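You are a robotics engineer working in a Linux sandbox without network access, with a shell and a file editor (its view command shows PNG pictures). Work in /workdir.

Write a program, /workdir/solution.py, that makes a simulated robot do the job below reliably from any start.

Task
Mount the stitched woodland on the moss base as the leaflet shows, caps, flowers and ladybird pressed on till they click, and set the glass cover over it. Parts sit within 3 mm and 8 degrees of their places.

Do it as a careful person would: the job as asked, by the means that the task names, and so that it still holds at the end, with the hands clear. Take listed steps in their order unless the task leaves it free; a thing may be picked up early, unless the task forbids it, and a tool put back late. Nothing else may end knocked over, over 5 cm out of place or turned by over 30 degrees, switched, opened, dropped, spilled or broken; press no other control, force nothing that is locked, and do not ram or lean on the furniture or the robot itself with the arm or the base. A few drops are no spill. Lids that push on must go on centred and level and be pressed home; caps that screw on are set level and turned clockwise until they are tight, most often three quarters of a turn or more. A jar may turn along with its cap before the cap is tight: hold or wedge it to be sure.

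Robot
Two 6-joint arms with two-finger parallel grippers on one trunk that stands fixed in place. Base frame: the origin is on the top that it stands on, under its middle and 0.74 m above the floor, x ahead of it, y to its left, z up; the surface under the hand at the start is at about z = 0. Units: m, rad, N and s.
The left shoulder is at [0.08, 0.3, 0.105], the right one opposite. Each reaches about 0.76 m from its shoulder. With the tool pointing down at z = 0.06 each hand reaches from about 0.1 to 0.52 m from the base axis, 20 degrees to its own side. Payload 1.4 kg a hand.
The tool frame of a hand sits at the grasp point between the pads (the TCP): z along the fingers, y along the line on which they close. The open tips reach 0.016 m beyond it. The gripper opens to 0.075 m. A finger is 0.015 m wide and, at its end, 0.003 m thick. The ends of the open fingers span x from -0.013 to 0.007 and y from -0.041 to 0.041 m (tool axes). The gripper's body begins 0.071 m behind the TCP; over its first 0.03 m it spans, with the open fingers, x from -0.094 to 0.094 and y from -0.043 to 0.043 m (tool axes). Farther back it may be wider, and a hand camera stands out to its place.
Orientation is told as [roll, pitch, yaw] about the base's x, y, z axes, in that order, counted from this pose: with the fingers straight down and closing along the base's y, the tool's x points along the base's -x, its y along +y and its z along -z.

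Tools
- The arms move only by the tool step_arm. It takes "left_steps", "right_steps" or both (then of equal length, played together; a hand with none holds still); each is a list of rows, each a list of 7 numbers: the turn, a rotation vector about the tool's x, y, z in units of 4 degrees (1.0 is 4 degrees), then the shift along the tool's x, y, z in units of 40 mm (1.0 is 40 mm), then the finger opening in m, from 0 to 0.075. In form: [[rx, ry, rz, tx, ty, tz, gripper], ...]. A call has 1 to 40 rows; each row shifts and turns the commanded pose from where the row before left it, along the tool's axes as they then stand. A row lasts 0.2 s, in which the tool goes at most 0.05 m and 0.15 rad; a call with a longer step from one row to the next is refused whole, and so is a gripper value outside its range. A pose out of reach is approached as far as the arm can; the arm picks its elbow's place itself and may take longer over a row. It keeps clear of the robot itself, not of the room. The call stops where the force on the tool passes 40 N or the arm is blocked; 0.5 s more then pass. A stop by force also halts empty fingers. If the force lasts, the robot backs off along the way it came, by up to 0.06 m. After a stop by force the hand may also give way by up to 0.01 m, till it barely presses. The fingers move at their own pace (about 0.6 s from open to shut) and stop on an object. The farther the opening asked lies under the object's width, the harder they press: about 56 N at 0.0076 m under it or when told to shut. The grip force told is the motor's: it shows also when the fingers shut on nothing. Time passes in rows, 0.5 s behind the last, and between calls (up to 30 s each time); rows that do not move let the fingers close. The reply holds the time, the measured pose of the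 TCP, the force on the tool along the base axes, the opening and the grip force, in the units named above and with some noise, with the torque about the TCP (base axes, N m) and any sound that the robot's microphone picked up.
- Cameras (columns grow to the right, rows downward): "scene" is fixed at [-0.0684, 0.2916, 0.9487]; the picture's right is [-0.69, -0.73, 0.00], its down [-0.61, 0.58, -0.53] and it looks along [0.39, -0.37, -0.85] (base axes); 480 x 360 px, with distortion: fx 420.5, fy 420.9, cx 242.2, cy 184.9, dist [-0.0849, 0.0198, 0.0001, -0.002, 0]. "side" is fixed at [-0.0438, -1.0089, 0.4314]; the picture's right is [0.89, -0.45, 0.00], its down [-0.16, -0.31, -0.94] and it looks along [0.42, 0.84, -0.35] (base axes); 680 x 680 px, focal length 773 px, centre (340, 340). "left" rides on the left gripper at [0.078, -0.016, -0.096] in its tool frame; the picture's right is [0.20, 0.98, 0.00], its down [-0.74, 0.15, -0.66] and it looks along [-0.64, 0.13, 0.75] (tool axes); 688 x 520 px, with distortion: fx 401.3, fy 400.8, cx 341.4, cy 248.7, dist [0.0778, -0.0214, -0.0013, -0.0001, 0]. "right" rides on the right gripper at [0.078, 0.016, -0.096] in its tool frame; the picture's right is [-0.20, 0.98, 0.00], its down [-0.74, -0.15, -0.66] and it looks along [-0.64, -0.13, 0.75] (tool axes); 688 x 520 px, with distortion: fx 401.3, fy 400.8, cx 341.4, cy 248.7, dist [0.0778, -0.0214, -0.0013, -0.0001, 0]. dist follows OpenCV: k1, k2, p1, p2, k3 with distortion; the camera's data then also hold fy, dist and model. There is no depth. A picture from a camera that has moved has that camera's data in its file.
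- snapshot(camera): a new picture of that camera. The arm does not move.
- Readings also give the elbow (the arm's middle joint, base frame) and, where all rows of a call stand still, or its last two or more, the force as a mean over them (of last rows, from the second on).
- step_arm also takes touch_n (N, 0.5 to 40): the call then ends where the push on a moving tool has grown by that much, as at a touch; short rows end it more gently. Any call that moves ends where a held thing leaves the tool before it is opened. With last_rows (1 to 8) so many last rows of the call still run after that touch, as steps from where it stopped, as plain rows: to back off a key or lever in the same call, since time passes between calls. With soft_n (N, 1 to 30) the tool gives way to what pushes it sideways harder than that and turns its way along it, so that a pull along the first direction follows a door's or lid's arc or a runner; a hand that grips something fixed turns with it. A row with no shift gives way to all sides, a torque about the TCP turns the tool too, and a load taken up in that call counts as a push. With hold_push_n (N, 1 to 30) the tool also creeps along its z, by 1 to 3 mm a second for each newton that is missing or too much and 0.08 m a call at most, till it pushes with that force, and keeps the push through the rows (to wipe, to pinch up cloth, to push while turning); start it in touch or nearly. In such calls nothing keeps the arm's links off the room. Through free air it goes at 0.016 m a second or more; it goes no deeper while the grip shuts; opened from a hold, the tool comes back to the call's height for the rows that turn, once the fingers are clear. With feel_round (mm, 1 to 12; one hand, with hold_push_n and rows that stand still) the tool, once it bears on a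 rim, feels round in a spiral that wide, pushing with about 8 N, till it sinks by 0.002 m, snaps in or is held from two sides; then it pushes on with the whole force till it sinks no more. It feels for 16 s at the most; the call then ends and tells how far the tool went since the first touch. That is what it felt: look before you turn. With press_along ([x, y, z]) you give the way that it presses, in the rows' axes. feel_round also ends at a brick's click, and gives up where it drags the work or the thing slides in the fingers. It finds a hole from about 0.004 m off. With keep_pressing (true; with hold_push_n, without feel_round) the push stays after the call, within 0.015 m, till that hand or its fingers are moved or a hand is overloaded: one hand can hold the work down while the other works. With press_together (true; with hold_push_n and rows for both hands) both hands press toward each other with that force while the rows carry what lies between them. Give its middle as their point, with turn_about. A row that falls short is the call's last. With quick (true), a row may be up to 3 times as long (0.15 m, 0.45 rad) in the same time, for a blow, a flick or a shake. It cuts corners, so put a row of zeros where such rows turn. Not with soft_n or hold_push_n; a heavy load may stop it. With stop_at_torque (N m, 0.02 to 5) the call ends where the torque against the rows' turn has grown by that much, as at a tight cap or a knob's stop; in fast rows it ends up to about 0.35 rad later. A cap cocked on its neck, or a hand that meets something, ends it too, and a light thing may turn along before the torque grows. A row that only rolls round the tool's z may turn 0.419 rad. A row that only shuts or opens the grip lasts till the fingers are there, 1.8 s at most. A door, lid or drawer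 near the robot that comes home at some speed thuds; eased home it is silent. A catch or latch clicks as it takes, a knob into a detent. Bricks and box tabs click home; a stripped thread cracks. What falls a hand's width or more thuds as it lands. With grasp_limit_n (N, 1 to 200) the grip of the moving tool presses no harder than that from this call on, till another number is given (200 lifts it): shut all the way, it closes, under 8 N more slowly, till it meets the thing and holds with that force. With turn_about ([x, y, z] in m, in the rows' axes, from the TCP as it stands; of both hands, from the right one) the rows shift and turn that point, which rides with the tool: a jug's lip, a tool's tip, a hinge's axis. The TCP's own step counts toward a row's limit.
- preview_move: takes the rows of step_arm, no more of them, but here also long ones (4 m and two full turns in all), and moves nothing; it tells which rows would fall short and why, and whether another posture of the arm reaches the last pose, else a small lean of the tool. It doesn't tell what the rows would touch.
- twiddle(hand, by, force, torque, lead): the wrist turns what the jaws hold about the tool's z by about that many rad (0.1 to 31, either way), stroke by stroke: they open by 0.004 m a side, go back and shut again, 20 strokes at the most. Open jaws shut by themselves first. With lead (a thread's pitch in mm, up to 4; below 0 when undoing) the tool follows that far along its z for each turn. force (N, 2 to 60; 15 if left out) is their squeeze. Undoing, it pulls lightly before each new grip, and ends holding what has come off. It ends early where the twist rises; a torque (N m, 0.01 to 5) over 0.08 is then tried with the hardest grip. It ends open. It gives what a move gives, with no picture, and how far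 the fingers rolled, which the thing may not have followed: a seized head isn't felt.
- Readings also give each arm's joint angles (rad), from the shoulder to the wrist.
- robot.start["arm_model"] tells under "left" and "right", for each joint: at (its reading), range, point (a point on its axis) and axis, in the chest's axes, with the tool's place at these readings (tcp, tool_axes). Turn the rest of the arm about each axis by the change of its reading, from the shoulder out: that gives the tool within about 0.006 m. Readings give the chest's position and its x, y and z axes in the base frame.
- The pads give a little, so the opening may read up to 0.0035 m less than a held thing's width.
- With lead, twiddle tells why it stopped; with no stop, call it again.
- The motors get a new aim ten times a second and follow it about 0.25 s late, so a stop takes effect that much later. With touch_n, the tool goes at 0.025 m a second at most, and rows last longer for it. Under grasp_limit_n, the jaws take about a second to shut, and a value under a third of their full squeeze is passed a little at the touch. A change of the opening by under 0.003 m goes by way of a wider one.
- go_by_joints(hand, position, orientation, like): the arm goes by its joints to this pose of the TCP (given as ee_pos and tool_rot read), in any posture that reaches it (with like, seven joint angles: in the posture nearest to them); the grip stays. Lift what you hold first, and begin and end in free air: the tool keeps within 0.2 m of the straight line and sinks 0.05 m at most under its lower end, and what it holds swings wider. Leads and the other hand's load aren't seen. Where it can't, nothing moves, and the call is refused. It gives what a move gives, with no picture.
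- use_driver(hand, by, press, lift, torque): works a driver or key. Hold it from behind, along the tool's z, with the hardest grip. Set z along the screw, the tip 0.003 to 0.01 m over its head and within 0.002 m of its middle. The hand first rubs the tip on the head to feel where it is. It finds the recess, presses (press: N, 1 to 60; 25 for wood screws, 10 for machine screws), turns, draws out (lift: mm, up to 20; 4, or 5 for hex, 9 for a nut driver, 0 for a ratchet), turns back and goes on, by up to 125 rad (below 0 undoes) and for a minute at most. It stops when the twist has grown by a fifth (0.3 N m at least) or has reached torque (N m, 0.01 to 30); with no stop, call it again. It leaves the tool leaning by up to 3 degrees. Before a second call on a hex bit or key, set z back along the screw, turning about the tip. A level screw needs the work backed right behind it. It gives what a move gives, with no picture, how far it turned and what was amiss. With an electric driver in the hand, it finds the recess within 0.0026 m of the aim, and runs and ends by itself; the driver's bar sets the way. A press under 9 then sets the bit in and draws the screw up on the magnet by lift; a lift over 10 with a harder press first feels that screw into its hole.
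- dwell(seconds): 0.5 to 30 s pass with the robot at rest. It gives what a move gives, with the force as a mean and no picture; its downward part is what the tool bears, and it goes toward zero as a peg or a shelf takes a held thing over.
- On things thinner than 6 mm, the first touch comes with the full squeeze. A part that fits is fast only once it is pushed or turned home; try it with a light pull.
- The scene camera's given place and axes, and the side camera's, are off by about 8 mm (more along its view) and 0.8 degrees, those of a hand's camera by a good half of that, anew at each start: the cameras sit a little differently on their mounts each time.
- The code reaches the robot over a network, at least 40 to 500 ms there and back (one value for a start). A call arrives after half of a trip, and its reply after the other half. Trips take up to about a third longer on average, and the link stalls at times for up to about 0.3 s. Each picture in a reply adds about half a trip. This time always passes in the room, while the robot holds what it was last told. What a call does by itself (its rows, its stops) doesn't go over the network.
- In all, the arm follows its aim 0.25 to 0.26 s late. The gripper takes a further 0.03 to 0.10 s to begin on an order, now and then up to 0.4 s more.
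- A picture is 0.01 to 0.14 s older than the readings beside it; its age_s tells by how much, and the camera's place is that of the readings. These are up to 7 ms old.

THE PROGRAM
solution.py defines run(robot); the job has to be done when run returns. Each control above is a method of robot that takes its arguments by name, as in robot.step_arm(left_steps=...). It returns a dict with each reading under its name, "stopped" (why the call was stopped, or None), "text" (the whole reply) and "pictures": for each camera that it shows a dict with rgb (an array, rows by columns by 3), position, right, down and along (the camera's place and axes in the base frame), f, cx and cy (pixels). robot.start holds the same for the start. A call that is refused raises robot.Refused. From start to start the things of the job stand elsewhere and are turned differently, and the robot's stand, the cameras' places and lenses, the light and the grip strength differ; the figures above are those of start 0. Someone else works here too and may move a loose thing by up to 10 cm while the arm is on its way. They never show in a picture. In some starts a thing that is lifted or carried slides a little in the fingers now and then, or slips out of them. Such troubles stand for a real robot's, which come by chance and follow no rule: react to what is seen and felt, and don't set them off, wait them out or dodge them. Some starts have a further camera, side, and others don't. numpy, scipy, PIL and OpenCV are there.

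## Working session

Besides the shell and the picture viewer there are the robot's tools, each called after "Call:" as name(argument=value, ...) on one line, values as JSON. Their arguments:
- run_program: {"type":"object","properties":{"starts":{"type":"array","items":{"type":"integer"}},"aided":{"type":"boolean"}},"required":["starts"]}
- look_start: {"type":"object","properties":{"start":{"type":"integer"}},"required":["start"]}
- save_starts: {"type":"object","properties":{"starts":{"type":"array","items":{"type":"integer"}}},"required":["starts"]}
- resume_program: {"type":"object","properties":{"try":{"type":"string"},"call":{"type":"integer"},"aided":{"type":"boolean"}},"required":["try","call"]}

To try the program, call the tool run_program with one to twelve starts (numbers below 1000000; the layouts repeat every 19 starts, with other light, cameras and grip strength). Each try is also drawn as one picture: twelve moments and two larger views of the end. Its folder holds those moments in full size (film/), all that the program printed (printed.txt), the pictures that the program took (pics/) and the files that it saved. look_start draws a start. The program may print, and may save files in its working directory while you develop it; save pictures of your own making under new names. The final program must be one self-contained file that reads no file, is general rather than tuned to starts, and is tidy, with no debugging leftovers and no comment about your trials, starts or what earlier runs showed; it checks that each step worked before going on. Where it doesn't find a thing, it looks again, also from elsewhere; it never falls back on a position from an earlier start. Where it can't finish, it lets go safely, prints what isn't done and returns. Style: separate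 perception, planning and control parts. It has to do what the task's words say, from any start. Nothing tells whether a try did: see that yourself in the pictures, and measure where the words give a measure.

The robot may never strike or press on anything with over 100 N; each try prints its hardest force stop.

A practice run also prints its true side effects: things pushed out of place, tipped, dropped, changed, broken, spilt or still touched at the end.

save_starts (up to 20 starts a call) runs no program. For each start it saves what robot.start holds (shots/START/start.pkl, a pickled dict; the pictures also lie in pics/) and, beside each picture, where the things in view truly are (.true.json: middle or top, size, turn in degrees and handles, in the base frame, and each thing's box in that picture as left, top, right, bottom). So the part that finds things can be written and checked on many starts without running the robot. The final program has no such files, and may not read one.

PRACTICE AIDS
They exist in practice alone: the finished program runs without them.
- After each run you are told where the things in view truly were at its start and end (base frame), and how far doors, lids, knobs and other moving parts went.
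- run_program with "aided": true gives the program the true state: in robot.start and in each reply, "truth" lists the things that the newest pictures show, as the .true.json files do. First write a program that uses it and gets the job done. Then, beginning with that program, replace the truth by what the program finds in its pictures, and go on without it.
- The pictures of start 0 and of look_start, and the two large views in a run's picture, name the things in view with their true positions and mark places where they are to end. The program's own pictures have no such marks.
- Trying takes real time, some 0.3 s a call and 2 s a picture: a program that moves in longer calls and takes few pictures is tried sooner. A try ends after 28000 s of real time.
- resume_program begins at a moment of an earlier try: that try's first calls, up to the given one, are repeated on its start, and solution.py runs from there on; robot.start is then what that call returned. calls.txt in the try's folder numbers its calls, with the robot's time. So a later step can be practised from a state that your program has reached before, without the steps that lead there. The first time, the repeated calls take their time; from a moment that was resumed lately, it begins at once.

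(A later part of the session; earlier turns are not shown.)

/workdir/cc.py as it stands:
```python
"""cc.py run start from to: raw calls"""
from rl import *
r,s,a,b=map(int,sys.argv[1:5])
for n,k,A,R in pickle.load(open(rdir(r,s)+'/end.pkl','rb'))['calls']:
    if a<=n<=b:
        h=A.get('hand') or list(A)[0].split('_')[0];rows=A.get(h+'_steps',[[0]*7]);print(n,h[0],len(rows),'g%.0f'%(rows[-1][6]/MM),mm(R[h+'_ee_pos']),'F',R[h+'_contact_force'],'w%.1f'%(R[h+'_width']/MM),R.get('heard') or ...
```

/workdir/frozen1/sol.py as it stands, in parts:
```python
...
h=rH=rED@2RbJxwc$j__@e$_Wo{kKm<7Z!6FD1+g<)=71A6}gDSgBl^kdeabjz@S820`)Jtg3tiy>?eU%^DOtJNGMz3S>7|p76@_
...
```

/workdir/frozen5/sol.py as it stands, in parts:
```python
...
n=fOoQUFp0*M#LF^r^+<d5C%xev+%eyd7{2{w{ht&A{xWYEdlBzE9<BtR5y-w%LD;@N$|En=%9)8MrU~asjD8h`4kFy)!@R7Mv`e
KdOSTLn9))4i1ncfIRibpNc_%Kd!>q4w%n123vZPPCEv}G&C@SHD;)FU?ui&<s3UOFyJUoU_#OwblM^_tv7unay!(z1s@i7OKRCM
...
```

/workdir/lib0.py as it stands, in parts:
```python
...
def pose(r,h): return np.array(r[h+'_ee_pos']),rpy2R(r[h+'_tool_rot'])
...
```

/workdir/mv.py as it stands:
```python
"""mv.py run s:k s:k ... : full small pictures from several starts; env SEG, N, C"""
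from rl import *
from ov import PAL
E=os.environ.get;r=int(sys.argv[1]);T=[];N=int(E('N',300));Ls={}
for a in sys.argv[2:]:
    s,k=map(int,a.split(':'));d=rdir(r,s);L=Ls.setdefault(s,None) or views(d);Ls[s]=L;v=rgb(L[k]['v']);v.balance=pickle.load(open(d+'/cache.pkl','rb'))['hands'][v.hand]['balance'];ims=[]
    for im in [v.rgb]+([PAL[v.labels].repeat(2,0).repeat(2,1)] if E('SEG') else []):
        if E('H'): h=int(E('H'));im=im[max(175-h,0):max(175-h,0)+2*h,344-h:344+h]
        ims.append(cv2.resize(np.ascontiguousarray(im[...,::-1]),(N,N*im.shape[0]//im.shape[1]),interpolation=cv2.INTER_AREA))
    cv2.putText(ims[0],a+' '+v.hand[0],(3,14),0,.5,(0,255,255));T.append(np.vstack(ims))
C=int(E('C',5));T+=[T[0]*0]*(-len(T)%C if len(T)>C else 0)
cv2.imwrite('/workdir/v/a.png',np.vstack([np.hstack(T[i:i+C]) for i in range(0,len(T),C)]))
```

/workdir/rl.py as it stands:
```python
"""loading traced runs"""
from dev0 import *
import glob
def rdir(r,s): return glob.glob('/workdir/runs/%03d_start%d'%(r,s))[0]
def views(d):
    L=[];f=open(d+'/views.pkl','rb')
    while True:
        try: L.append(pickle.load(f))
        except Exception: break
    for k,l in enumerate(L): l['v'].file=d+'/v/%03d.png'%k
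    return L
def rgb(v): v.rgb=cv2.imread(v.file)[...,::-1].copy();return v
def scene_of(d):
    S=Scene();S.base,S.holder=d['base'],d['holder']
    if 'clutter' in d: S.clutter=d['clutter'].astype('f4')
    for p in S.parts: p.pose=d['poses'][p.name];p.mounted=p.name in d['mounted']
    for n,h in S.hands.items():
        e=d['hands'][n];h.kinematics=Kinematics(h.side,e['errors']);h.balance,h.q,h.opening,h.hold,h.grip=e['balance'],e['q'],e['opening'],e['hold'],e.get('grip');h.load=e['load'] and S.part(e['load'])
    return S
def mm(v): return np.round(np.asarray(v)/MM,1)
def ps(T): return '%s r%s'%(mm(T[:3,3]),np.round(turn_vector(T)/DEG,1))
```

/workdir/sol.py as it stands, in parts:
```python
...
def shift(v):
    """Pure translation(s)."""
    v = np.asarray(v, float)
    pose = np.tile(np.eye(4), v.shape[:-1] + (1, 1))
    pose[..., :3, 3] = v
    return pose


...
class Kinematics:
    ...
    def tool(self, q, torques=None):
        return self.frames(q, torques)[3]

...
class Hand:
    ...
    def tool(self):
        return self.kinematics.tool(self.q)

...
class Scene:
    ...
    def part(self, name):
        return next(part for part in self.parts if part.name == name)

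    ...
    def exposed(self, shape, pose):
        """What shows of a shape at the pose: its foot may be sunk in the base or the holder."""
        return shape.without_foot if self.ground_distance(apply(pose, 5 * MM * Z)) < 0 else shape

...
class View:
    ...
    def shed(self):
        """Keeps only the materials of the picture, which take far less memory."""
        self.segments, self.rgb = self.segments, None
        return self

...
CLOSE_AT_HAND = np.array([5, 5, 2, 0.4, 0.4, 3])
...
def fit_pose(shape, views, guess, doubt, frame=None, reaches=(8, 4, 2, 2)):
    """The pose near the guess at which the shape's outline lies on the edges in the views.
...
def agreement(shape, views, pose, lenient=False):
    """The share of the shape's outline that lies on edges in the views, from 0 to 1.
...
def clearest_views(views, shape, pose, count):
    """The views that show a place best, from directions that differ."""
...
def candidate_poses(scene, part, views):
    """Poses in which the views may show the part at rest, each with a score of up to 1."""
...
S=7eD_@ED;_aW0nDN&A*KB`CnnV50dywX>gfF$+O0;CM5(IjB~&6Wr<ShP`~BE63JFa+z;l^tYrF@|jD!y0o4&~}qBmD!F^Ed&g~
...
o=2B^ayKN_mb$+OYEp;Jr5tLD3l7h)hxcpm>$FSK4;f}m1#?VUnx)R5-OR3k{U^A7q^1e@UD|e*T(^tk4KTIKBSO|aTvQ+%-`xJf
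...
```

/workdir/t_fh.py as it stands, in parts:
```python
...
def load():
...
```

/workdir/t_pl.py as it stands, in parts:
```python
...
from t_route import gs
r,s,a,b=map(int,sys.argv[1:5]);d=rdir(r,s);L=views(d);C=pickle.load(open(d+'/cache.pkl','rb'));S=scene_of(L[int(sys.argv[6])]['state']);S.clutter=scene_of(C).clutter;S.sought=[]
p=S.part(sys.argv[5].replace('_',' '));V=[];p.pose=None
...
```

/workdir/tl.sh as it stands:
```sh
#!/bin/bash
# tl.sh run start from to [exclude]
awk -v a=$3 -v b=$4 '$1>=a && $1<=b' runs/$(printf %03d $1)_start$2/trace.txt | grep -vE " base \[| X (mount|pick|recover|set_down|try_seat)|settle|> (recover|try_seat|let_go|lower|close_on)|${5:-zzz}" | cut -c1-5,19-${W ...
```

```bash
cd /workdir; sed -n 80,125p runs/023_start69/trace.txt | grep -v "travel\|look " | cut -c1-200; cat > t_sw.py <<'E'
"""t_sw.py run start: candidate scores of the rods after the survey"""
from rl import *
import sol
for s in sys.argv[2:]:
    d=rdir(int(sys.argv[1]),int(s));L=views(d);S=scene_of(pickle.load(open(d+'/cache.pkl','rb')))
    V=[];tru={}
    for l in L:
        if not l['tag'].startswith('/survey'): break
        v=rgb(l['v']);h=S.hands[v.hand];v.balance=h.balance;v.pose=h.kinematics.tool(v.q)@h.kinematics.mount;V.append(v.shed())
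        for t in l['truth'] or []: tru[(t['name'],round(t['centre'][0],2))]=t
    print(len(V),'views')
    for k,t in tru.items():
        if 'stalk' in k[0]: print(k,t['centre'],t.get('size'),t.get('tilt'))
    for p in S.parts:
        if p.shape.kind=='stalk': print(p.name,ps(p.pose))
    for p in S.parts: p.pose=None
    for p in S.parts:
        if p.shape.kind=='stalk':
            r=sorted(candidate_poses(S,p,V),key=lambda c:-c[0])
            for sc,po in r[:6]: print(p.name,'%.2f'%sc,ps(po),[V.index(v) for v in clearest_views(V,p.shape,po,6)],['%.2f'%agreement(S.exposed(p.shape,po),[v],po,True) for v in clearest_views(V,p.shape,po,6)])
E
timeout 500 python3 t_sw.py 23 69
```

```text
  95  290.1    98    = [('inner acorn', '[589.3 680.3  -1.4] r[-0.  -0.1 21.7]'), ('outer acorn', '[257.8 702.1   8.4] r[ 30.4 113.3 110.1]'), ('snail', '[544.2 612.9  -1.2] r[  0.1   0.  -72.8]')]
  95  290.1    99  missing []
  95  290.1   100  plan inner acorn cost 8.4 left 19/20/-50 pick 
  95  290.1   100  > pick ('left', 'inner acorn', '[589.3 680.3  -1.4] r[-0.  -0.1 21.7]')
  98  302.3   100   confirm inner acorn 0.90 [ 3.9  2.  -7.9] r[0.  0.1 0.6]
  99  306.3   100   glide miss [-3.1  3.9 -0.3] F[-8.5 -5.4 -1.5] w30.0  
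  99  306.3   100   reach_round d [0. 0. 0.] 0.90
  99  306.3   100   > close_on ('left', 'inner acorn', '19/20/-50')
 100  307.9   100    settle miss [-0.6  1.   0.5]
 101  309.2   100    = F[-4.8 -4.7 -0.4] w18.2
 102  311.4   100   glide miss [-0.6 -0.3 -0.8] F[-0.8 -1.2 -2.5] w18.2  
 103  311.4   100   measure_load 0.58/0.58 hold [0.3 0.1 0.3] r[-0. -0.  0.]  T tilt 0
 103  311.4   101  plan inner acorn cost 6.3 left 19/21/-50 
 103  311.4   101  > mount ('left', 'inner acorn')
 104  319.9   101   > touch_down 
 105  319.9   101    base [-2.1  1.1 -0.1] r[ 0.2 -0.2 -0.2]
 105  319.9   101    glance_at_base off [ 6.2 -1.9 22.9] 
 105  319.9   101    measure_load 0.49/0.49 hold [-0.2  0.3  0.3] r[-0.  -0.2  0. ] off [ 6.2 -2.4 23.3] T [ 5.9 -3.4 23. ] tilt 2
 106  322.4   101    glide miss [-0.  -0.3  0.8] F[-0.5 -1.9  2.1] w18.2  off [ 3.  -1.7 18.9]
 107  322.4   101    base [-0.3 -0.6 -0.2] r[-0.1  0.1  0.1]
 107  322.4   101    glance_at_base off [ 3.9 -0.4 18.7] T [ 3.4 -0.8 18. ] tilt 1
 107  322.4   101    measure_load 0.50/0.50 hold [-0.1  0.3  0.3] r[-0.  -0.3  0. ] off [ 3.9 -0.4 18.7] T [ 3.4 -0.8 18. ] tilt 1
 108  324.9   101    settle miss [ 0.6 -0.2  1.8]
 109  327.8   101    dip 19.9 F[-7.  -1.8 10.1] w18.2 off [ 3.4 -3.8 11.8]
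 110  329.3   101    relax off [ 2.8 -3.  12.8]
 111  329.3   102    base [0.2 0.8 0.2] r[-0.  -0.1 -0.3]
 111  329.3   102    glance_at_base off [ 3.6 -3.4 12.5] T [ 2.  -4.1 12. ] tilt 4
 111  329.3   102    correct_by_touch hold [-0.3  0.4  0.9] r[-0.  -0.3  0. ] off [ 3.4 -4.  12.3]
 112  332.1   102    dip -6.0 F[ 0.9 -0.3 -1.1] w18.2 off [ 0.7 -3.7 18.8]
 112  332.1   102   > try_seat [0. 0.]
 113  332.1   102    base [-0.2  0.4  0. ] r[-0.   0.1 -0. ]
 113  332.1   102    glance_at_base off [ 1.8 -3.6 18.5] T [ 0.8 -3.3 18. ] tilt 2
41 views
('short toadstool stalk', 0.12) [0.118, 0.597, 0.023] [0.017, 0.017, 0.045] 0
('medium toadstool stalk', 0.12) [0.125, 0.647, 0.033] [0.017, 0.017, 0.065] 0
('tall toadstool stalk', 0.42) [0.421, 0.59, 0.05] [0.017, 0.017, 0.087] 0
short stalk [109.7 595.7   0.1] r[  0.2  -0.1 -13.1]
medium stalk [410.4 590.8   6.6] r[-0.1 -0.1 12.6]
tall stalk [116.  645.6  -1.7] r[ 0.1  0.3 -2.8]
short stalk 0.68 [108.8 595.4  -1.1] r[ 0.   0.1 16.7] [37, 15, 14, 33, 31] ['0.87', '0.76', '0.45', '0.47', '0.40']
short stalk 0.62 [412.  592.5   3.2] r[ 0.   0.  -2.5] [40, 4, 37, 6, 33, 0] ['0.56', '0.61', '0.51', '0.51', '0.59', '0.70']
short stalk 0.55 [116.  645.6  -1.5] r[ 0.1  0.4 10. ] [37, 5, 15, 14, 31, 4] ['0.61', '0.59', '0.36', '0.54', '0.18', '0.53']
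short stalk 0.52 [109.2 595.6  -1.5] r[ 0.5 -0.1 31.7] [37, 15, 14, 33, 31] ['0.87', '0.77', '0.46', '0.47', '0.42']
short stalk 0.46 [412.  592.7   3.1] r[  0.5   0.2 -12.8] [40, 4, 37, 6, 33, 0] ['0.57', '0.61', '0.53', '0.52', '0.58', '0.68']
short stalk 0.44 [116.9 594.4  -0.5] r[   9.9   -8.6 -108.6] [37, 15, 14, 33, 31] ['0.63', '0.61', '0.44', '0.41', '0.44']
medium stalk 0.74 [115.9 645.6  -1.6] r[-0.   0.5 28.3] [37, 5, 15, 14, 31, 4] ['0.86', '0.87', '0.38', '0.80', '0.15', '0.67']
medium stalk 0.66 [411.7 592.4   4.1] r[ -0.1   0.  -12. ] [40, 4, 37, 6, 33, 29] ['0.65', '0.60', '0.55', '0.58', '0.64', '0.65']
medium stalk 0.62 [411.4 592.5  22.9] r[ 0.6  0.1 27.2] [4, 6, 37, 40, 33, 7] ['0.61', '0.73', '0.56', '0.52', '0.54', '0.75']
medium stalk 0.57 [115.9 645.6  -1.8] r[-0.1  0.6 -8.1] [37, 5, 15, 14, 31, 4] ['0.86', '0.86', '0.38', '0.82', '0.15', '0.68']
medium stalk 0.53 [115.8 645.4  -1.9] r[  -1.2   -0.2 -151.7] [37, 5, 15, 14, 31, 4] ['0.86', '0.87', '0.37', '0.80', '0.15', '0.69']
medium stalk 0.49 [412.3 592.6   3.1] r[  0.7  -0.5 -45.5] [40, 4, 37, 6, 33, 29] ['0.64', '0.62', '0.55', '0.55', '0.65', '0.67']
tall stalk 0.83 [411.7 592.5   3.2] r[  0.4  -0.1 -18.6] [4, 6, 37, 40, 33, 29] ['0.86', '0.82', '0.78', '0.80', '0.69', '0.57']
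tall stalk 0.52 [411.7 592.1   6.8] r[ 0.1 -0.1  8.6] [4, 6, 37, 40, 33, 29] ['0.85', '0.81', '0.75', '0.79', '0.65', '0.55']
tall stalk 0.47 [116.  645.6  -1.7] r[ 0.1  0.3 -2.8] [37, 5, 15, 14, 31, 4] ['0.52', '0.52', '0.33', '0.45', '0.12', '0.68']
tall stalk 0.31 [108.2 595.2  -0.5] r[ 0.4 -0.4  0.6] [37, 15, 14, 31, 33, 5] ['0.41', '0.59', '0.18', '0.11', '0.21', '0.20']
tall stalk 0.16 [406.2 578.3  20.9] r[ 13.9 112.9 128.3] [40, 4, 6, 33, 37, 0] ['0.15', '0.12', '0.07', '0.53', '0.09', '0.12']
tall stalk 0.15 [394.7 585.2  23.7] r[59.8 79.2 82.7] [4, 6, 37, 40, 33, 29] ['0.15', '0.28', '0.17', '0.11', '0.11', '0.13']
```

```bash
cd /workdir; sed -n 60,92p runs/023_start69/trace.txt | grep -v "travel" | cut -c1-250; sed -i 's/    print(len(V),.views.)/    V=V[int(os.environ.get("A",0)):int(os.environ.get("N",99))];print(len(V),"views")/' t_sw.py; A=4 N=40 timeout 500 python3 t_sw.py 23 69 | tail -18
```

```text
  66  141.6     8    look left #29
  68  145.0     8    look left #30
  73  160.0     9    look right #31
  75  167.1     9    look right #32
  77  175.2     9    look right #33
  80  185.9    10    look right #34
  82  189.0    10    look right #35
  84  191.9    10    look right #36
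  86  200.6    23   > seek ['inner acorn', 'outer acorn', 'snail']
  88  234.5    63    look left #37
  90  263.5    84    look left #38
  93  279.9    89    look left #39
  95  290.1    96    look left #40
  95  290.1    98    = [('inner acorn', '[589.3 680.3  -1.4] r[-0.  -0.1 21.7]'), ('outer acorn', '[257.8 702.1   8.4] r[ 30.4 113.3 110.1]'), ('snail', '[544.2 612.9  -1.2] r[  0.1   0.  -72.8]')]
  95  290.1    99  missing []
  95  290.1   100  plan inner acorn cost 8.4 left 19/20/-50 pick 
  95  290.1   100  > pick ('left', 'inner acorn', '[589.3 680.3  -1.4] r[-0.  -0.1 21.7]')
  98  302.3   100   look left #41
  98  302.3   100   confirm inner acorn 0.90 [ 3.9  2.  -7.9] r[0.  0.1 0.6]
short stalk 0.68 [108.8 595.4  -1.1] r[ 0.   0.1 16.7] [33, 11, 10, 29, 27] ['0.87', '0.76', '0.45', '0.47', '0.40']
short stalk 0.62 [410.4 590.6   6.5] r[-0.1 -0.1  4.7] [0, 2, 33, 29, 25, 19] ['0.60', '0.52', '0.52', '0.58', '0.58', '0.57']
short stalk 0.55 [116.  645.6  -1.5] r[ 0.1  0.4 10. ] [33, 1, 11, 10, 27, 0] ['0.61', '0.59', '0.36', '0.54', '0.18', '0.53']
short stalk 0.52 [109.2 595.6  -1.5] r[ 0.5 -0.1 31.7] [33, 11, 10, 29, 27] ['0.87', '0.77', '0.46', '0.47', '0.42']
short stalk 0.48 [411.6 591.5   6.3] r[  4.1  -1.3 -73.5] [0, 2, 33, 29, 25, 19] ['0.60', '0.49', '0.54', '0.58', '0.60', '0.54']
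short stalk 0.45 [409.7 590.3  14.1] r[-0.1  0.  55.6] [0, 2, 33, 29, 25, 19] ['0.51', '0.50', '0.38', '0.44', '0.48', '0.41']
medium stalk 0.74 [115.9 645.6  -1.6] r[-0.   0.5 28.3] [33, 1, 11, 10, 27, 0] ['0.86', '0.87', '0.38', '0.80', '0.15', '0.67']
medium stalk 0.64 [410.6 590.8   6.1] r[-0.3 -0.1 22.2] [0, 2, 33, 29, 25, 19] ['0.59', '0.56', '0.56', '0.64', '0.67', '0.50']
medium stalk 0.60 [410.5 591.3  22.9] r[ 0.2  0.4 19. ] [0, 2, 33, 29, 3, 25] ['0.61', '0.72', '0.60', '0.55', '0.72', '0.40']
medium stalk 0.57 [115.9 645.6  -1.8] r[-0.1  0.6 -8.1] [33, 1, 11, 10, 27, 0] ['0.86', '0.86', '0.38', '0.82', '0.15', '0.68']
medium stalk 0.53 [115.8 645.4  -1.9] r[  -1.2   -0.2 -151.7] [33, 1, 11, 10, 27, 0] ['0.86', '0.87', '0.37', '0.80', '0.15', '0.69']
medium stalk 0.49 [411.4 591.3   6. ] r[  2.3  -1.3 -58.6] [0, 2, 33, 29, 25, 19] ['0.61', '0.55', '0.55', '0.64', '0.66', '0.50']
tall stalk 0.79 [410.8 591.2   4.9] r[  0.1  -0.1 -50.6] [0, 2, 33, 29, 25, 19] ['0.85', '0.82', '0.78', '0.67', '0.55', '0.57']
tall stalk 0.63 [411.2 591.6   4.7] r[  0.5  -0.4 -21.6] [0, 2, 33, 29, 25, 19] ['0.86', '0.82', '0.79', '0.68', '0.57', '0.57']
tall stalk 0.53 [410.3 590.4   7.1] r[-0.3 -0.  37.8] [0, 2, 33, 29, 25, 19] ['0.84', '0.81', '0.77', '0.65', '0.55', '0.51']
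tall stalk 0.47 [116.  645.6  -1.7] r[ 0.1  0.3 -2.8] [33, 1, 11, 10, 27, 0] ['0.52', '0.52', '0.33', '0.45', '0.12', '0.68']
tall stalk 0.42 [410.6 591.2  11.1] r[  0.8  -0.4 -24.9] [0, 2, 33, 29, 25, 19] ['0.84', '0.81', '0.47', '0.62', '0.53', '0.47']
tall stalk 0.36 [409.  589.1  12.7] r[  2.2   2.8 177. ] [0, 2, 33, 29, 25, 3] ['0.70', '0.59', '0.48', '0.54', '0.52', '0.58']
```

```bash
cd /workdir; (A=4 N=37 timeout 500 python3 t_sw.py 23 69 | tail -18 | awk 'NR%6==1||NR%6==2||NR%6==3' > tmp/a.txt &  A=4 N=38 timeout 500 python3 t_sw.py 23 69 | tail -18| awk 'NR%6==1||NR%6==2||NR%6==3' > tmp/b.txt; wait); cat tmp/a.txt; echo; cat tmp/b.txt
```

```text
short stalk 0.64 [410.3 590.7   6.6] r[-0.1 -0.  15.5] [0, 2, 29, 25, 19, 26] ['0.62', '0.52', '0.59', '0.58', '0.57', '0.58']
short stalk 0.54 [109.7 595.7   0.1] r[  0.2  -0.1 -13.1] [11, 10, 29, 27] ['0.76', '0.45', '0.45', '0.38']
short stalk 0.49 [116.3 645.1   0.3] r[ -0.2   0.2 -35.7] [1, 11, 10, 27, 0, 29] ['0.59', '0.38', '0.52', '0.19', '0.56', '0.17']
medium stalk 0.66 [410.4 590.8   6.6] r[-0.1 -0.1 12.6] [0, 2, 29, 25, 19, 26] ['0.61', '0.57', '0.66', '0.66', '0.52', '0.63']
medium stalk 0.65 [116.2 644.8   0.3] r[ -0.5   0.5 -37.3] [1, 11, 10, 27, 0, 29] ['0.86', '0.40', '0.82', '0.16', '0.67', '0.17']
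medium stalk 0.59 [410.7 591.4  20.8] r[ -0.1   0.3 -14.2] [0, 2, 29, 3, 25, 19] ['0.61', '0.72', '0.54', '0.74', '0.43', '0.37']
tall stalk 0.60 [411.1 591.8   5.4] r[  0.7  -0.3 -25.1] [0, 2, 29, 25, 19, 3] ['0.86', '0.82', '0.71', '0.54', '0.55', '0.69']
tall stalk 0.56 [410.3 590.6  10. ] r[-0.2  0.1 40.4] [0, 2, 29, 25, 3, 19] ['0.81', '0.80', '0.66', '0.54', '0.67', '0.48']
tall stalk 0.50 [410.  590.4   7.2] r[ 0.  -0.3 30.8] [0, 2, 29, 25, 19, 26] ['0.85', '0.83', '0.69', '0.55', '0.53', '0.73']

short stalk 0.68 [108.8 595.4  -1.1] r[ 0.   0.1 16.7] [33, 11, 10, 29, 27] ['0.87', '0.76', '0.45', '0.47', '0.40']
short stalk 0.62 [410.4 590.6   6.5] r[-0.1 -0.1  4.7] [0, 2, 33, 29, 25, 19] ['0.60', '0.52', '0.52', '0.58', '0.58', '0.57']
short stalk 0.55 [116.  645.6  -1.5] r[ 0.1  0.4 10. ] [33, 1, 11, 10, 27, 0] ['0.61', '0.59', '0.36', '0.54', '0.18', '0.53']
medium stalk 0.74 [115.9 645.6  -1.6] r[-0.   0.5 28.3] [33, 1, 11, 10, 27, 0] ['0.86', '0.87', '0.38', '0.80', '0.15', '0.67']
medium stalk 0.64 [410.6 590.8   6.1] r[-0.3 -0.1 22.2] [0, 2, 33, 29, 25, 19] ['0.59', '0.56', '0.56', '0.64', '0.67', '0.50']
medium stalk 0.60 [410.5 591.3  22.9] r[ 0.2  0.4 19. ] [0, 2, 33, 29, 3, 25] ['0.61', '0.72', '0.60', '0.55', '0.72', '0.40']
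tall stalk 0.79 [410.8 591.2   4.9] r[  0.1  -0.1 -50.6] [0, 2, 33, 29, 25, 19] ['0.85', '0.82', '0.78', '0.67', '0.55', '0.57']
tall stalk 0.63 [411.2 591.6   4.7] r[  0.5  -0.4 -21.6] [0, 2, 33, 29, 25, 19] ['0.86', '0.82', '0.79', '0.68', '0.57', '0.57']
tall stalk 0.53 [410.3 590.4   7.1] r[-0.3 -0.  37.8] [0, 2, 33, 29, 25, 19] ['0.84', '0.81', '0.77', '0.65', '0.55', '0.51']
```

```bash
cd /workdir; cat t_rev.py; cat devrun.py | head -120
```

```text
from rl import *
for d in sorted(glob.glob('runs/01[6-9]_start*')):
    if not os.path.exists(d+'/views.pkl'): continue
    T=open(d+'/trace.txt').read();L=None
    for m in re.finditer(r'look \w+ #(\d+)\n.*confirm (\w+ (?:stalk|stem))',T):
        L=L or views(d);k=int(m.group(1))
        try: S=scene_of(L[k]['state'])
        except Exception as e: break
        p=S.part(m.group(2))
        if abs(p.pose[2,2])>.5: continue
        v=rgb(L[k]['v']);sh=p.shape;a=fit_pose(sh,[v],p.pose,CLOSE_AT_HAND);b=fit_pose(sh,[v],about(apply(a,sh.middle+2.5*MM*Z),turn_z(np.pi))@a,CLOSE_AT_HAND)
        print(d[5:],k,p.name,'%.2f %.2f'%(agreement(sh,[v],a),agreement(sh,[v],b)),L[k]['tag'])
"""tracing wrapper round sol.py for practice runs"""
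from dev0 import *
import shutil,sol,copy,functools,traceback
ST=dict(n=0,clock=0.,depth=0,job=None,truth=None,views=[],calls=[],f=None,tag='',save=True,robot=None)
def tr(*a):
    if ST['f'] is None: ST['f']=open('trace.txt','a',buffering=1)
    print('%4d %6.1f %5.0f'%(ST['n'],ST['clock'],time.process_time()),' '*ST['depth'],*a,file=ST['f'])
def mm(v): return np.round(np.asarray(v)/MM,1)
def ps(T): return '%s r%s'%(mm(T[:3,3]),np.round(turn_vector(T)/DEG,1))
T0=time.time()
class Cap(Exception): pass
class Rob:
    def __init__(s,robot): s.robot=robot;s.Refused=robot.Refused;s.start=robot.start;ST['truth']=robot.start.get('truth');ST['robot']=s
    def __getattr__(s,k):
        def f(**a):
            ST['n']+=1
            if time.time()-T0>ST.get('cap',20)*60 or os.path.exists('/workdir/STOP'): raise Cap()
            try: r=getattr(s.robot,k)(**a)
            except s.Refused as e: tr('REFUSED',k,str(e)[:200]);raise
            if r.get('truth'): ST['truth']=r['truth']
            ST['clock']=r.get('clock',ST['clock'])
            if k!='snapshot':
                ST['reply']=r
                ST['calls'].append((ST['n'],k,a,{x:y for x,y in r.items() if x not in('pictures','truth')}))
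                extra=[l for l in r['text'].splitlines() if not re.match(r'(left|right)_|clock|chest',l)]
                if r.get('stopped') or any(re.search('sound|hear|click|thud|reach|left the|slid|leant',l) for l in extra): tr('!!',k,r.get('stopped'),' | '.join(extra)[:300])
            return r
        return f
def traced(cls,name,show=lambda *a,**k:'',after=None):
    old=getattr(cls,name)
    @functools.wraps(old)
    def f(*a,**k):
        tr('>',name,show(*a,**k));ST['depth']+=1;tag=ST['tag'];ST['tag']=tag+'/'+name
        try:
            r=old(*a,**k)
            if after: tr('=',after(r,*a,**k))
            return r
        except Exception as e: tr('X',name,type(e).__name__,e);raise
        finally: ST['depth']-=1;ST['tag']=tag
    setattr(cls,name,f)
def noted(cls,name,after):
    old=getattr(cls,name)
    @functools.wraps(old)
    def f(*a,**k):
        r=old(*a,**k);tr(name,after(r,*a,**k));return r
    setattr(cls,name,f)
def state(S):
    return dict(base=S.base,holder=S.holder,poses={p.name:None if p.pose is None else p.pose.copy() for p in S.parts},mounted=[p.name for p in S.parts if p.mounted],
        hands={n:dict(q=h.q,opening=h.opening,load=h.load and h.load.name,hold=h.hold,grip=h.grip,errors=h.kinematics.errors,balance=h.balance) for n,h in S.hands.items()})
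_look=Arm.look
def look(s):
    v=_look(s);k=v.k=len(ST['views']);c=copy.copy(v);c.rgb=None
    if ST['save']: os.makedirs('v',exist_ok=True);cv2.imwrite('v/%03d.png'%k,v.rgb[...,::-1],[cv2.IMWRITE_PNG_COMPRESSION,1])
    ST['views'].append(dict(v=c,tag=ST['tag'],n=ST['n'],truth=ST['truth'],state=state(ST['job'].scene)));tr('look',s.name,'#%d'%k)
    with open('views.pkl','ab') as f: pickle.dump(ST['views'][-1],f)
    return v
Arm.look=look
def rs(r): return 'cost %.1f %s %s %s%s%s'%(r.cost,r.hand and r.hand.name,r.grip and gs(r.grip),'pick ' if r.pick else '','spot ' if r.spot is not None else '','takers' if r.takers else '')
def gs(g): return '%d/%d/%d'%(g.width/MM,apply(g.pose,Z*.011)[2]/MM+.5,np.round(np.arctan2(g.pose[2,0],-g.pose[2,2])/DEG))
def frc(a): return 'F%s w%.1f'%(np.array(ST['reply'][a.name+'_contact_force']),a.hand.opening/MM)
exec(open('/workdir/traces.py').read())
def cache_name(): return '/workdir/cache/%d.pkl'%startno()
def save_cache(job):
    S=job.scene;os.makedirs('/workdir/cache',exist_ok=True)
    pickle.dump(dict(state(S),clutter=S.clutter.astype('f2'),moss=job.watcher.moss),open(cache_name(),'wb'))
def restore(S,d):
    S.base,S.holder=d['base'],d['holder']
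    if 'clutter' in d: S.clutter=d['clutter'].astype('f4')
    for p in S.parts: p.pose=d['poses'][p.name];p.mounted=p.name in d['mounted']
    for n,h in S.hands.items(): h.kinematics=Kinematics(h.side,d['hands'][n]['errors']);h.balance=d['hands'][n]['balance']
_init=Job.__init__
def init(s,robot): _init(s,robot);ST['job']=s
Job.__init__=init
_survey=Watcher.survey
def survey(s):
    if ST.get('cached') and os.path.exists(cache_name()):
        d=pickle.load(open(cache_name(),'rb'));s.scene.set_clutter(unknown_clutter())
        for arm in s.arms: arm.follow([arm.aim-[0,.5,.05,0,0,0]]);s.arms.park(arm)
        restore(s.scene,d);s.moss=d['moss'];s.scene.sought=[]
    else: _survey(s);save_cache(ST['job'])
    shutil.copy(cache_name(),'cache.pkl')
    tr('missing',[p.name for p in s.scene.parts if p.pose is None])
Watcher.survey=survey
def wrap_run(robot,f=None,**o):
    ST.update(o)
    try: (f or sol.run)(Rob(robot))
    except Cap: print('CAP')
    except Exception: tr(traceback.format_exc());print(traceback.format_exc()[-300:]);open('/workdir/STOP','w')
    finally: pickle.dump(dict(calls=ST['calls'],state=state(ST['job'].scene)),open('end.pkl','wb'));import resource;print('cpu %.0f views %d rss %d'%(time.process_time(),len(ST['views']),resource.getrusage(0).ru_maxrss/1024))
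def _pr(*a):
    tr('PRINT',*a);ST['np']=ST.get('np',0)+1
    if ST['np']<=5 or not a[0].startswith('Setback'): print(str(a[0])[:110])
    if ST['np']>40: raise Cap()
sol.print=_pr
```

```bash
cd /workdir; cat > t_sib.py <<'E'
from rl import *
import sol
R=[]
for d in sorted(glob.glob('runs/02[1-3]_start*')):
    if not os.path.exists(d+'/views.pkl'): continue
    T=open(d+'/trace.txt').read();L=None
    for m in re.finditer(r'look \w+ #(\d+)\n.*confirm (\w+ (?:stalk|stem))',T):
        L=L or views(d);k=int(m.group(1))
        S=scene_of(L[k]['state'])
        p=S.part(m.group(2))
        v=rgb(L[k]['v']);sh=S.exposed(p.shape,p.pose);a=fit_pose(sh,[v],p.pose,CLOSE_AT_HAND);own=agreement(sh,[v],a);o={}
        for q in S.parts:
            if q is not p and q.shape.kind==p.shape.kind:
                sq=S.exposed(q.shape,p.pose)
                o[q.name[:4]]=max(agreement(sq,[v],fit_pose(sq,[v],p.pose@shift(Z*z),CLOSE_AT_HAND)) for z in ([0] if p.pose[2,2]>.9 else [0,p.shape.height-q.shape.height]))
        R.append((own-max(o.values()),d[5:],k,p.name,'up' if p.pose[2,2]>.9 else 'lie',round(own,2),{a:round(float(b),2) for a,b in o.items()}))
        L[k]['v']=None
R.sort(key=lambda r:r[0])
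print(len(R),np.percentile([r[0] for r in R],[5,25,50,75]))
for r in R[:14]: print('%.2f'%r[0],*r[1:])
E
timeout 570 python3 t_sib.py
```

```text
136 [0.093 0.281 0.339 0.431]
-0.35 023_start69 108 tall stalk up 0.39 {'shor': 0.45, 'medi': 0.74}
-0.31 023_start69 99 medium stalk up 0.6 {'shor': 0.55, 'tall': 0.91}
-0.05 023_start66 89 medium stalk up 0.03 {'shor': 0.08, 'tall': 0.02}
0.00 022_start47 79 medium stalk up 0.0 {'shor': 0.0, 'tall': 0.0}
0.00 023_start73 146 short stem up 0.0 {'tall': 0.0}
0.02 023_start66 88 medium stalk up 0.66 {'shor': 0.6, 'tall': 0.64}
0.04 023_start73 196 short stem lie 0.75 {'tall': 0.71}
0.11 022_start47 78 medium stalk up 0.9 {'shor': 0.65, 'tall': 0.79}
0.12 022_start47 69 short stalk up 0.81 {'medi': 0.69, 'tall': 0.52}
0.13 022_start47 88 medium stalk lie 0.53 {'shor': 0.36, 'tall': 0.4}
0.16 022_start44 132 tall stem up 0.86 {'shor': 0.71}
0.19 022_start47 84 medium stalk lie 0.88 {'shor': 0.69, 'tall': 0.62}
0.20 023_start66 95 medium stalk lie 0.88 {'shor': 0.68, 'tall': 0.68}
0.22 021_start45 94 medium stalk up 0.79 {'shor': 0.57, 'tall': 0.44}
```

```bash
cd /workdir; W=170 ./tl.sh 23 68 280 335 "travel"
```

```text
 281 glide miss [0.1 0.5 -1.2] F[0.1 1.6 -2.1] w31.6 
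 281 seated True tall stalk 0.91 [0. 0. 0.] r[0. 0. 0.] T [-0.1 -0.8 0.5] tilt 0
 282 look left #87
 282 glance_at_base 
 282 > check_seated 
 282 seated True tall stalk 0.92 [-0.2 -0.1 0.2] r[0.1 -0.3 0. ] T [-0.1 -0.8 0.5] tilt 0
 282 plan tall fern cost 17.5 left 14/2/-140 pick takers
 282 > pick ('left', 'tall fern', '[585.3 691.5 4.5] r[29.3 111.6 103.8]')
 285 look left #88
 285 confirm tall fern 0.69 [-1.2 -0.6 -1.4] r[0.1 0.1 0.6]
 286 glide miss [3.7 -0.8 6.5] F[-0.9 -0.4 3.4] w24.5 
 289 look left #89
 289 reach_round d [0.9 0.3 -0.1] 0.50
 292 glide miss [0.3 -1.2 -2.1] F[7.6 4.8 -0.9] w26.0 
 292 X close_on Lost the left hand did not get hold of the tall fern
 292 PRINT Setback: the left hand did not get hold of the tall fern.
 292 > seek ['tall fern']
 294 look left #90
 296 look left #91
 298 look left #92
 298 = [('tall fern', '[603.4 705.8 3. ] r[53.1 93.1 87.8]')]
 298 seated False tall fern 0.82 [485.5 222.3 -72.5] r[-79.2 58.5 -57.3] T tilt 93
 298 plan tall fern cost 23.8 left 5/2/-160 pick takers
 298 > pick ('left', 'tall fern', '[603.4 705.8 3. ] r[53.1 93.1 87.8]')
 302 look left #93
 302 confirm tall fern 0.77 [2.1 -1.8 -0.4] r[0.2 -0. -1. ]
 303 glide miss [-1.7 3.7 6.2] F[-4.4 -3.7 2.6] w15.8 
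 308 look left #94
 308 reach_round d [4.2 1.1 -0.3] 0.72
 317 glide miss [0.6 -1.3 -3. ] F[4.5 5.3 -2.3] w17.0 
 317 X close_on Lost the left hand did not get hold of the tall fern
 317 PRINT Setback: the left hand did not get hold of the tall fern.
 317 > seek ['tall fern']
 319 look left #95
 321 look left #96
 323 look left #97
 326 look left #98
 328 look left #99
 330 look left #100
 332 look left #101
 334 look left #102
```

```bash
cd /workdir; awk '$1>=285 && $1<=292 || $1>=302 && $1<=317' runs/023_start68/trace.txt | cut -c1-5,19-150; python3 cc.py 23 68 286 292;python3 cc.py 23 68 303 317; N=460 C=4 python3 mv.py 23 68:88 68:89 68:93 68:94 72:112 72:113 72:119 72:124
```

```text
 285   look left #88
 285   confirm tall fern 0.69 [-1.2 -0.6 -1.4] r[0.1 0.1 0.6]
 286   glide miss [ 3.7 -0.8  6.5] F[-0.9 -0.4  3.4] w24.5  
 288   settle miss [1.  0.3 1.1]
 289   look left #89
 289   reach_round d [ 0.9  0.3 -0.1] 0.50
 289   > close_on ('left', 'tall fern', '14/2/-140')
 289    settle miss [ 0.5 -0.5  1. ]
 292    glide miss [ 0.3 -1.2 -2.1] F[ 7.6  4.8 -0.9] w26.0  
 292    X close_on Lost the left hand did not get hold of the tall fern
 292   X pick Lost the left hand did not get hold of the tall fern
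 292  PRINT Setback: the left hand did not get hold of the tall fern.
 292  > recover the left hand did not get hold of the tall fern
 292   > seek ['tall fern']
 302   look left #93
 302   confirm tall fern 0.77 [ 2.1 -1.8 -0.4] r[ 0.2 -0.  -1. ]
 303   glide miss [-1.7  3.7  6.2] F[-4.4 -3.7  2.6] w15.8  
 307   settle miss [-1.1  0.8  2.2]
 308   look left #94
 308   reach_round d [ 4.2  1.1 -0.3] 0.72
 308   > close_on ('left', 'tall fern', '5/2/-160')
 314    settle miss [-0.6  0.2  2.3]
 317    glide miss [ 0.6 -1.3 -3. ] F[ 4.5  5.3 -2.3] w17.0  
 317    X close_on Lost the left hand did not get hold of the tall fern
 317   X pick Lost the left hand did not get hold of the tall fern
 317  PRINT Setback: the left hand did not get hold of the tall fern.
 317  > recover the left hand did not get hold of the tall fern
 317   > seek ['tall fern']
286 l 12 g25 [582.7 690.4  18.1] F [-0.9, -0.4, 3.4] w24.5  
287 l 4 g25 [582.6 690.6  19.2] F [0.9, 1.7, 2.4] w24.5  
288 l 4 g25 [579.7 691.5  19.5] F [2.0, 1.2, 0.7] w24.5  
290 l 1 g0 [579.3 691.6  18.8] F [5.1, 3.0, 2.8] w0.0  
291 l 1 g26 [583.3 687.3  19.7] F [1.8, 0.5, 1.3] w26.0  
292 l 7 g26 [569.8 681.7  30. ] F [7.6, 4.8, -0.9] w26.0  
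303 l 11 g16 [599.  710.2  17.8] F [-4.4, -3.7, 2.6] w15.8  
304 l 4 g16 [599.2 708.1  19.3] F [-0.9, -0.7, 0.2] w16.1  
305 l 4 g16 [599.5 707.8  18.8] F [-2.0, -0.7, 1.1] w15.8  
306 l 4 g16 [599.4 707.8  19.1] F [0.2, 1.3, 0.0] w16.1  
307 l 4 g16 [599.6 707.7  19. ] F [-1.9, -0.5, 0.4] w15.8  
309 l 4 g16 [605.3 709.2  19.8] F [0.6, 1.0, 0.5] w16.1  
310 l 4 g16 [605.2 708.9  19.8] F [0.3, 0.5, -0.5] w16.1  
311 l 4 g16 [604.8 707.3  19.4] F [-2.1, -1.7, 0.0] w15.8  
312 l 4 g16 [604.2 707.7  19.5] F [-1.2, -0.2, -0.2] w15.8  
313 l 4 g16 [604.1 707.9  19.4] F [-0.8, -1.5, 0.5] w15.8  
314 l 4 g16 [604.2 707.8  19.4] F [-0.4, 0.3, -0.3] w15.8  
315 l 1 g0 [602.9 707.6  15.9] F [1.4, 1.4, -1.0] w0.0  
316 l 1 g17 [604.7 707.8  19.9] F [0.3, -1.2, 0.4] w17.0  
317 l 7 g17 [586.1 704.7  23.1] F [4.5, 5.3, -2.3] w17.0  
```

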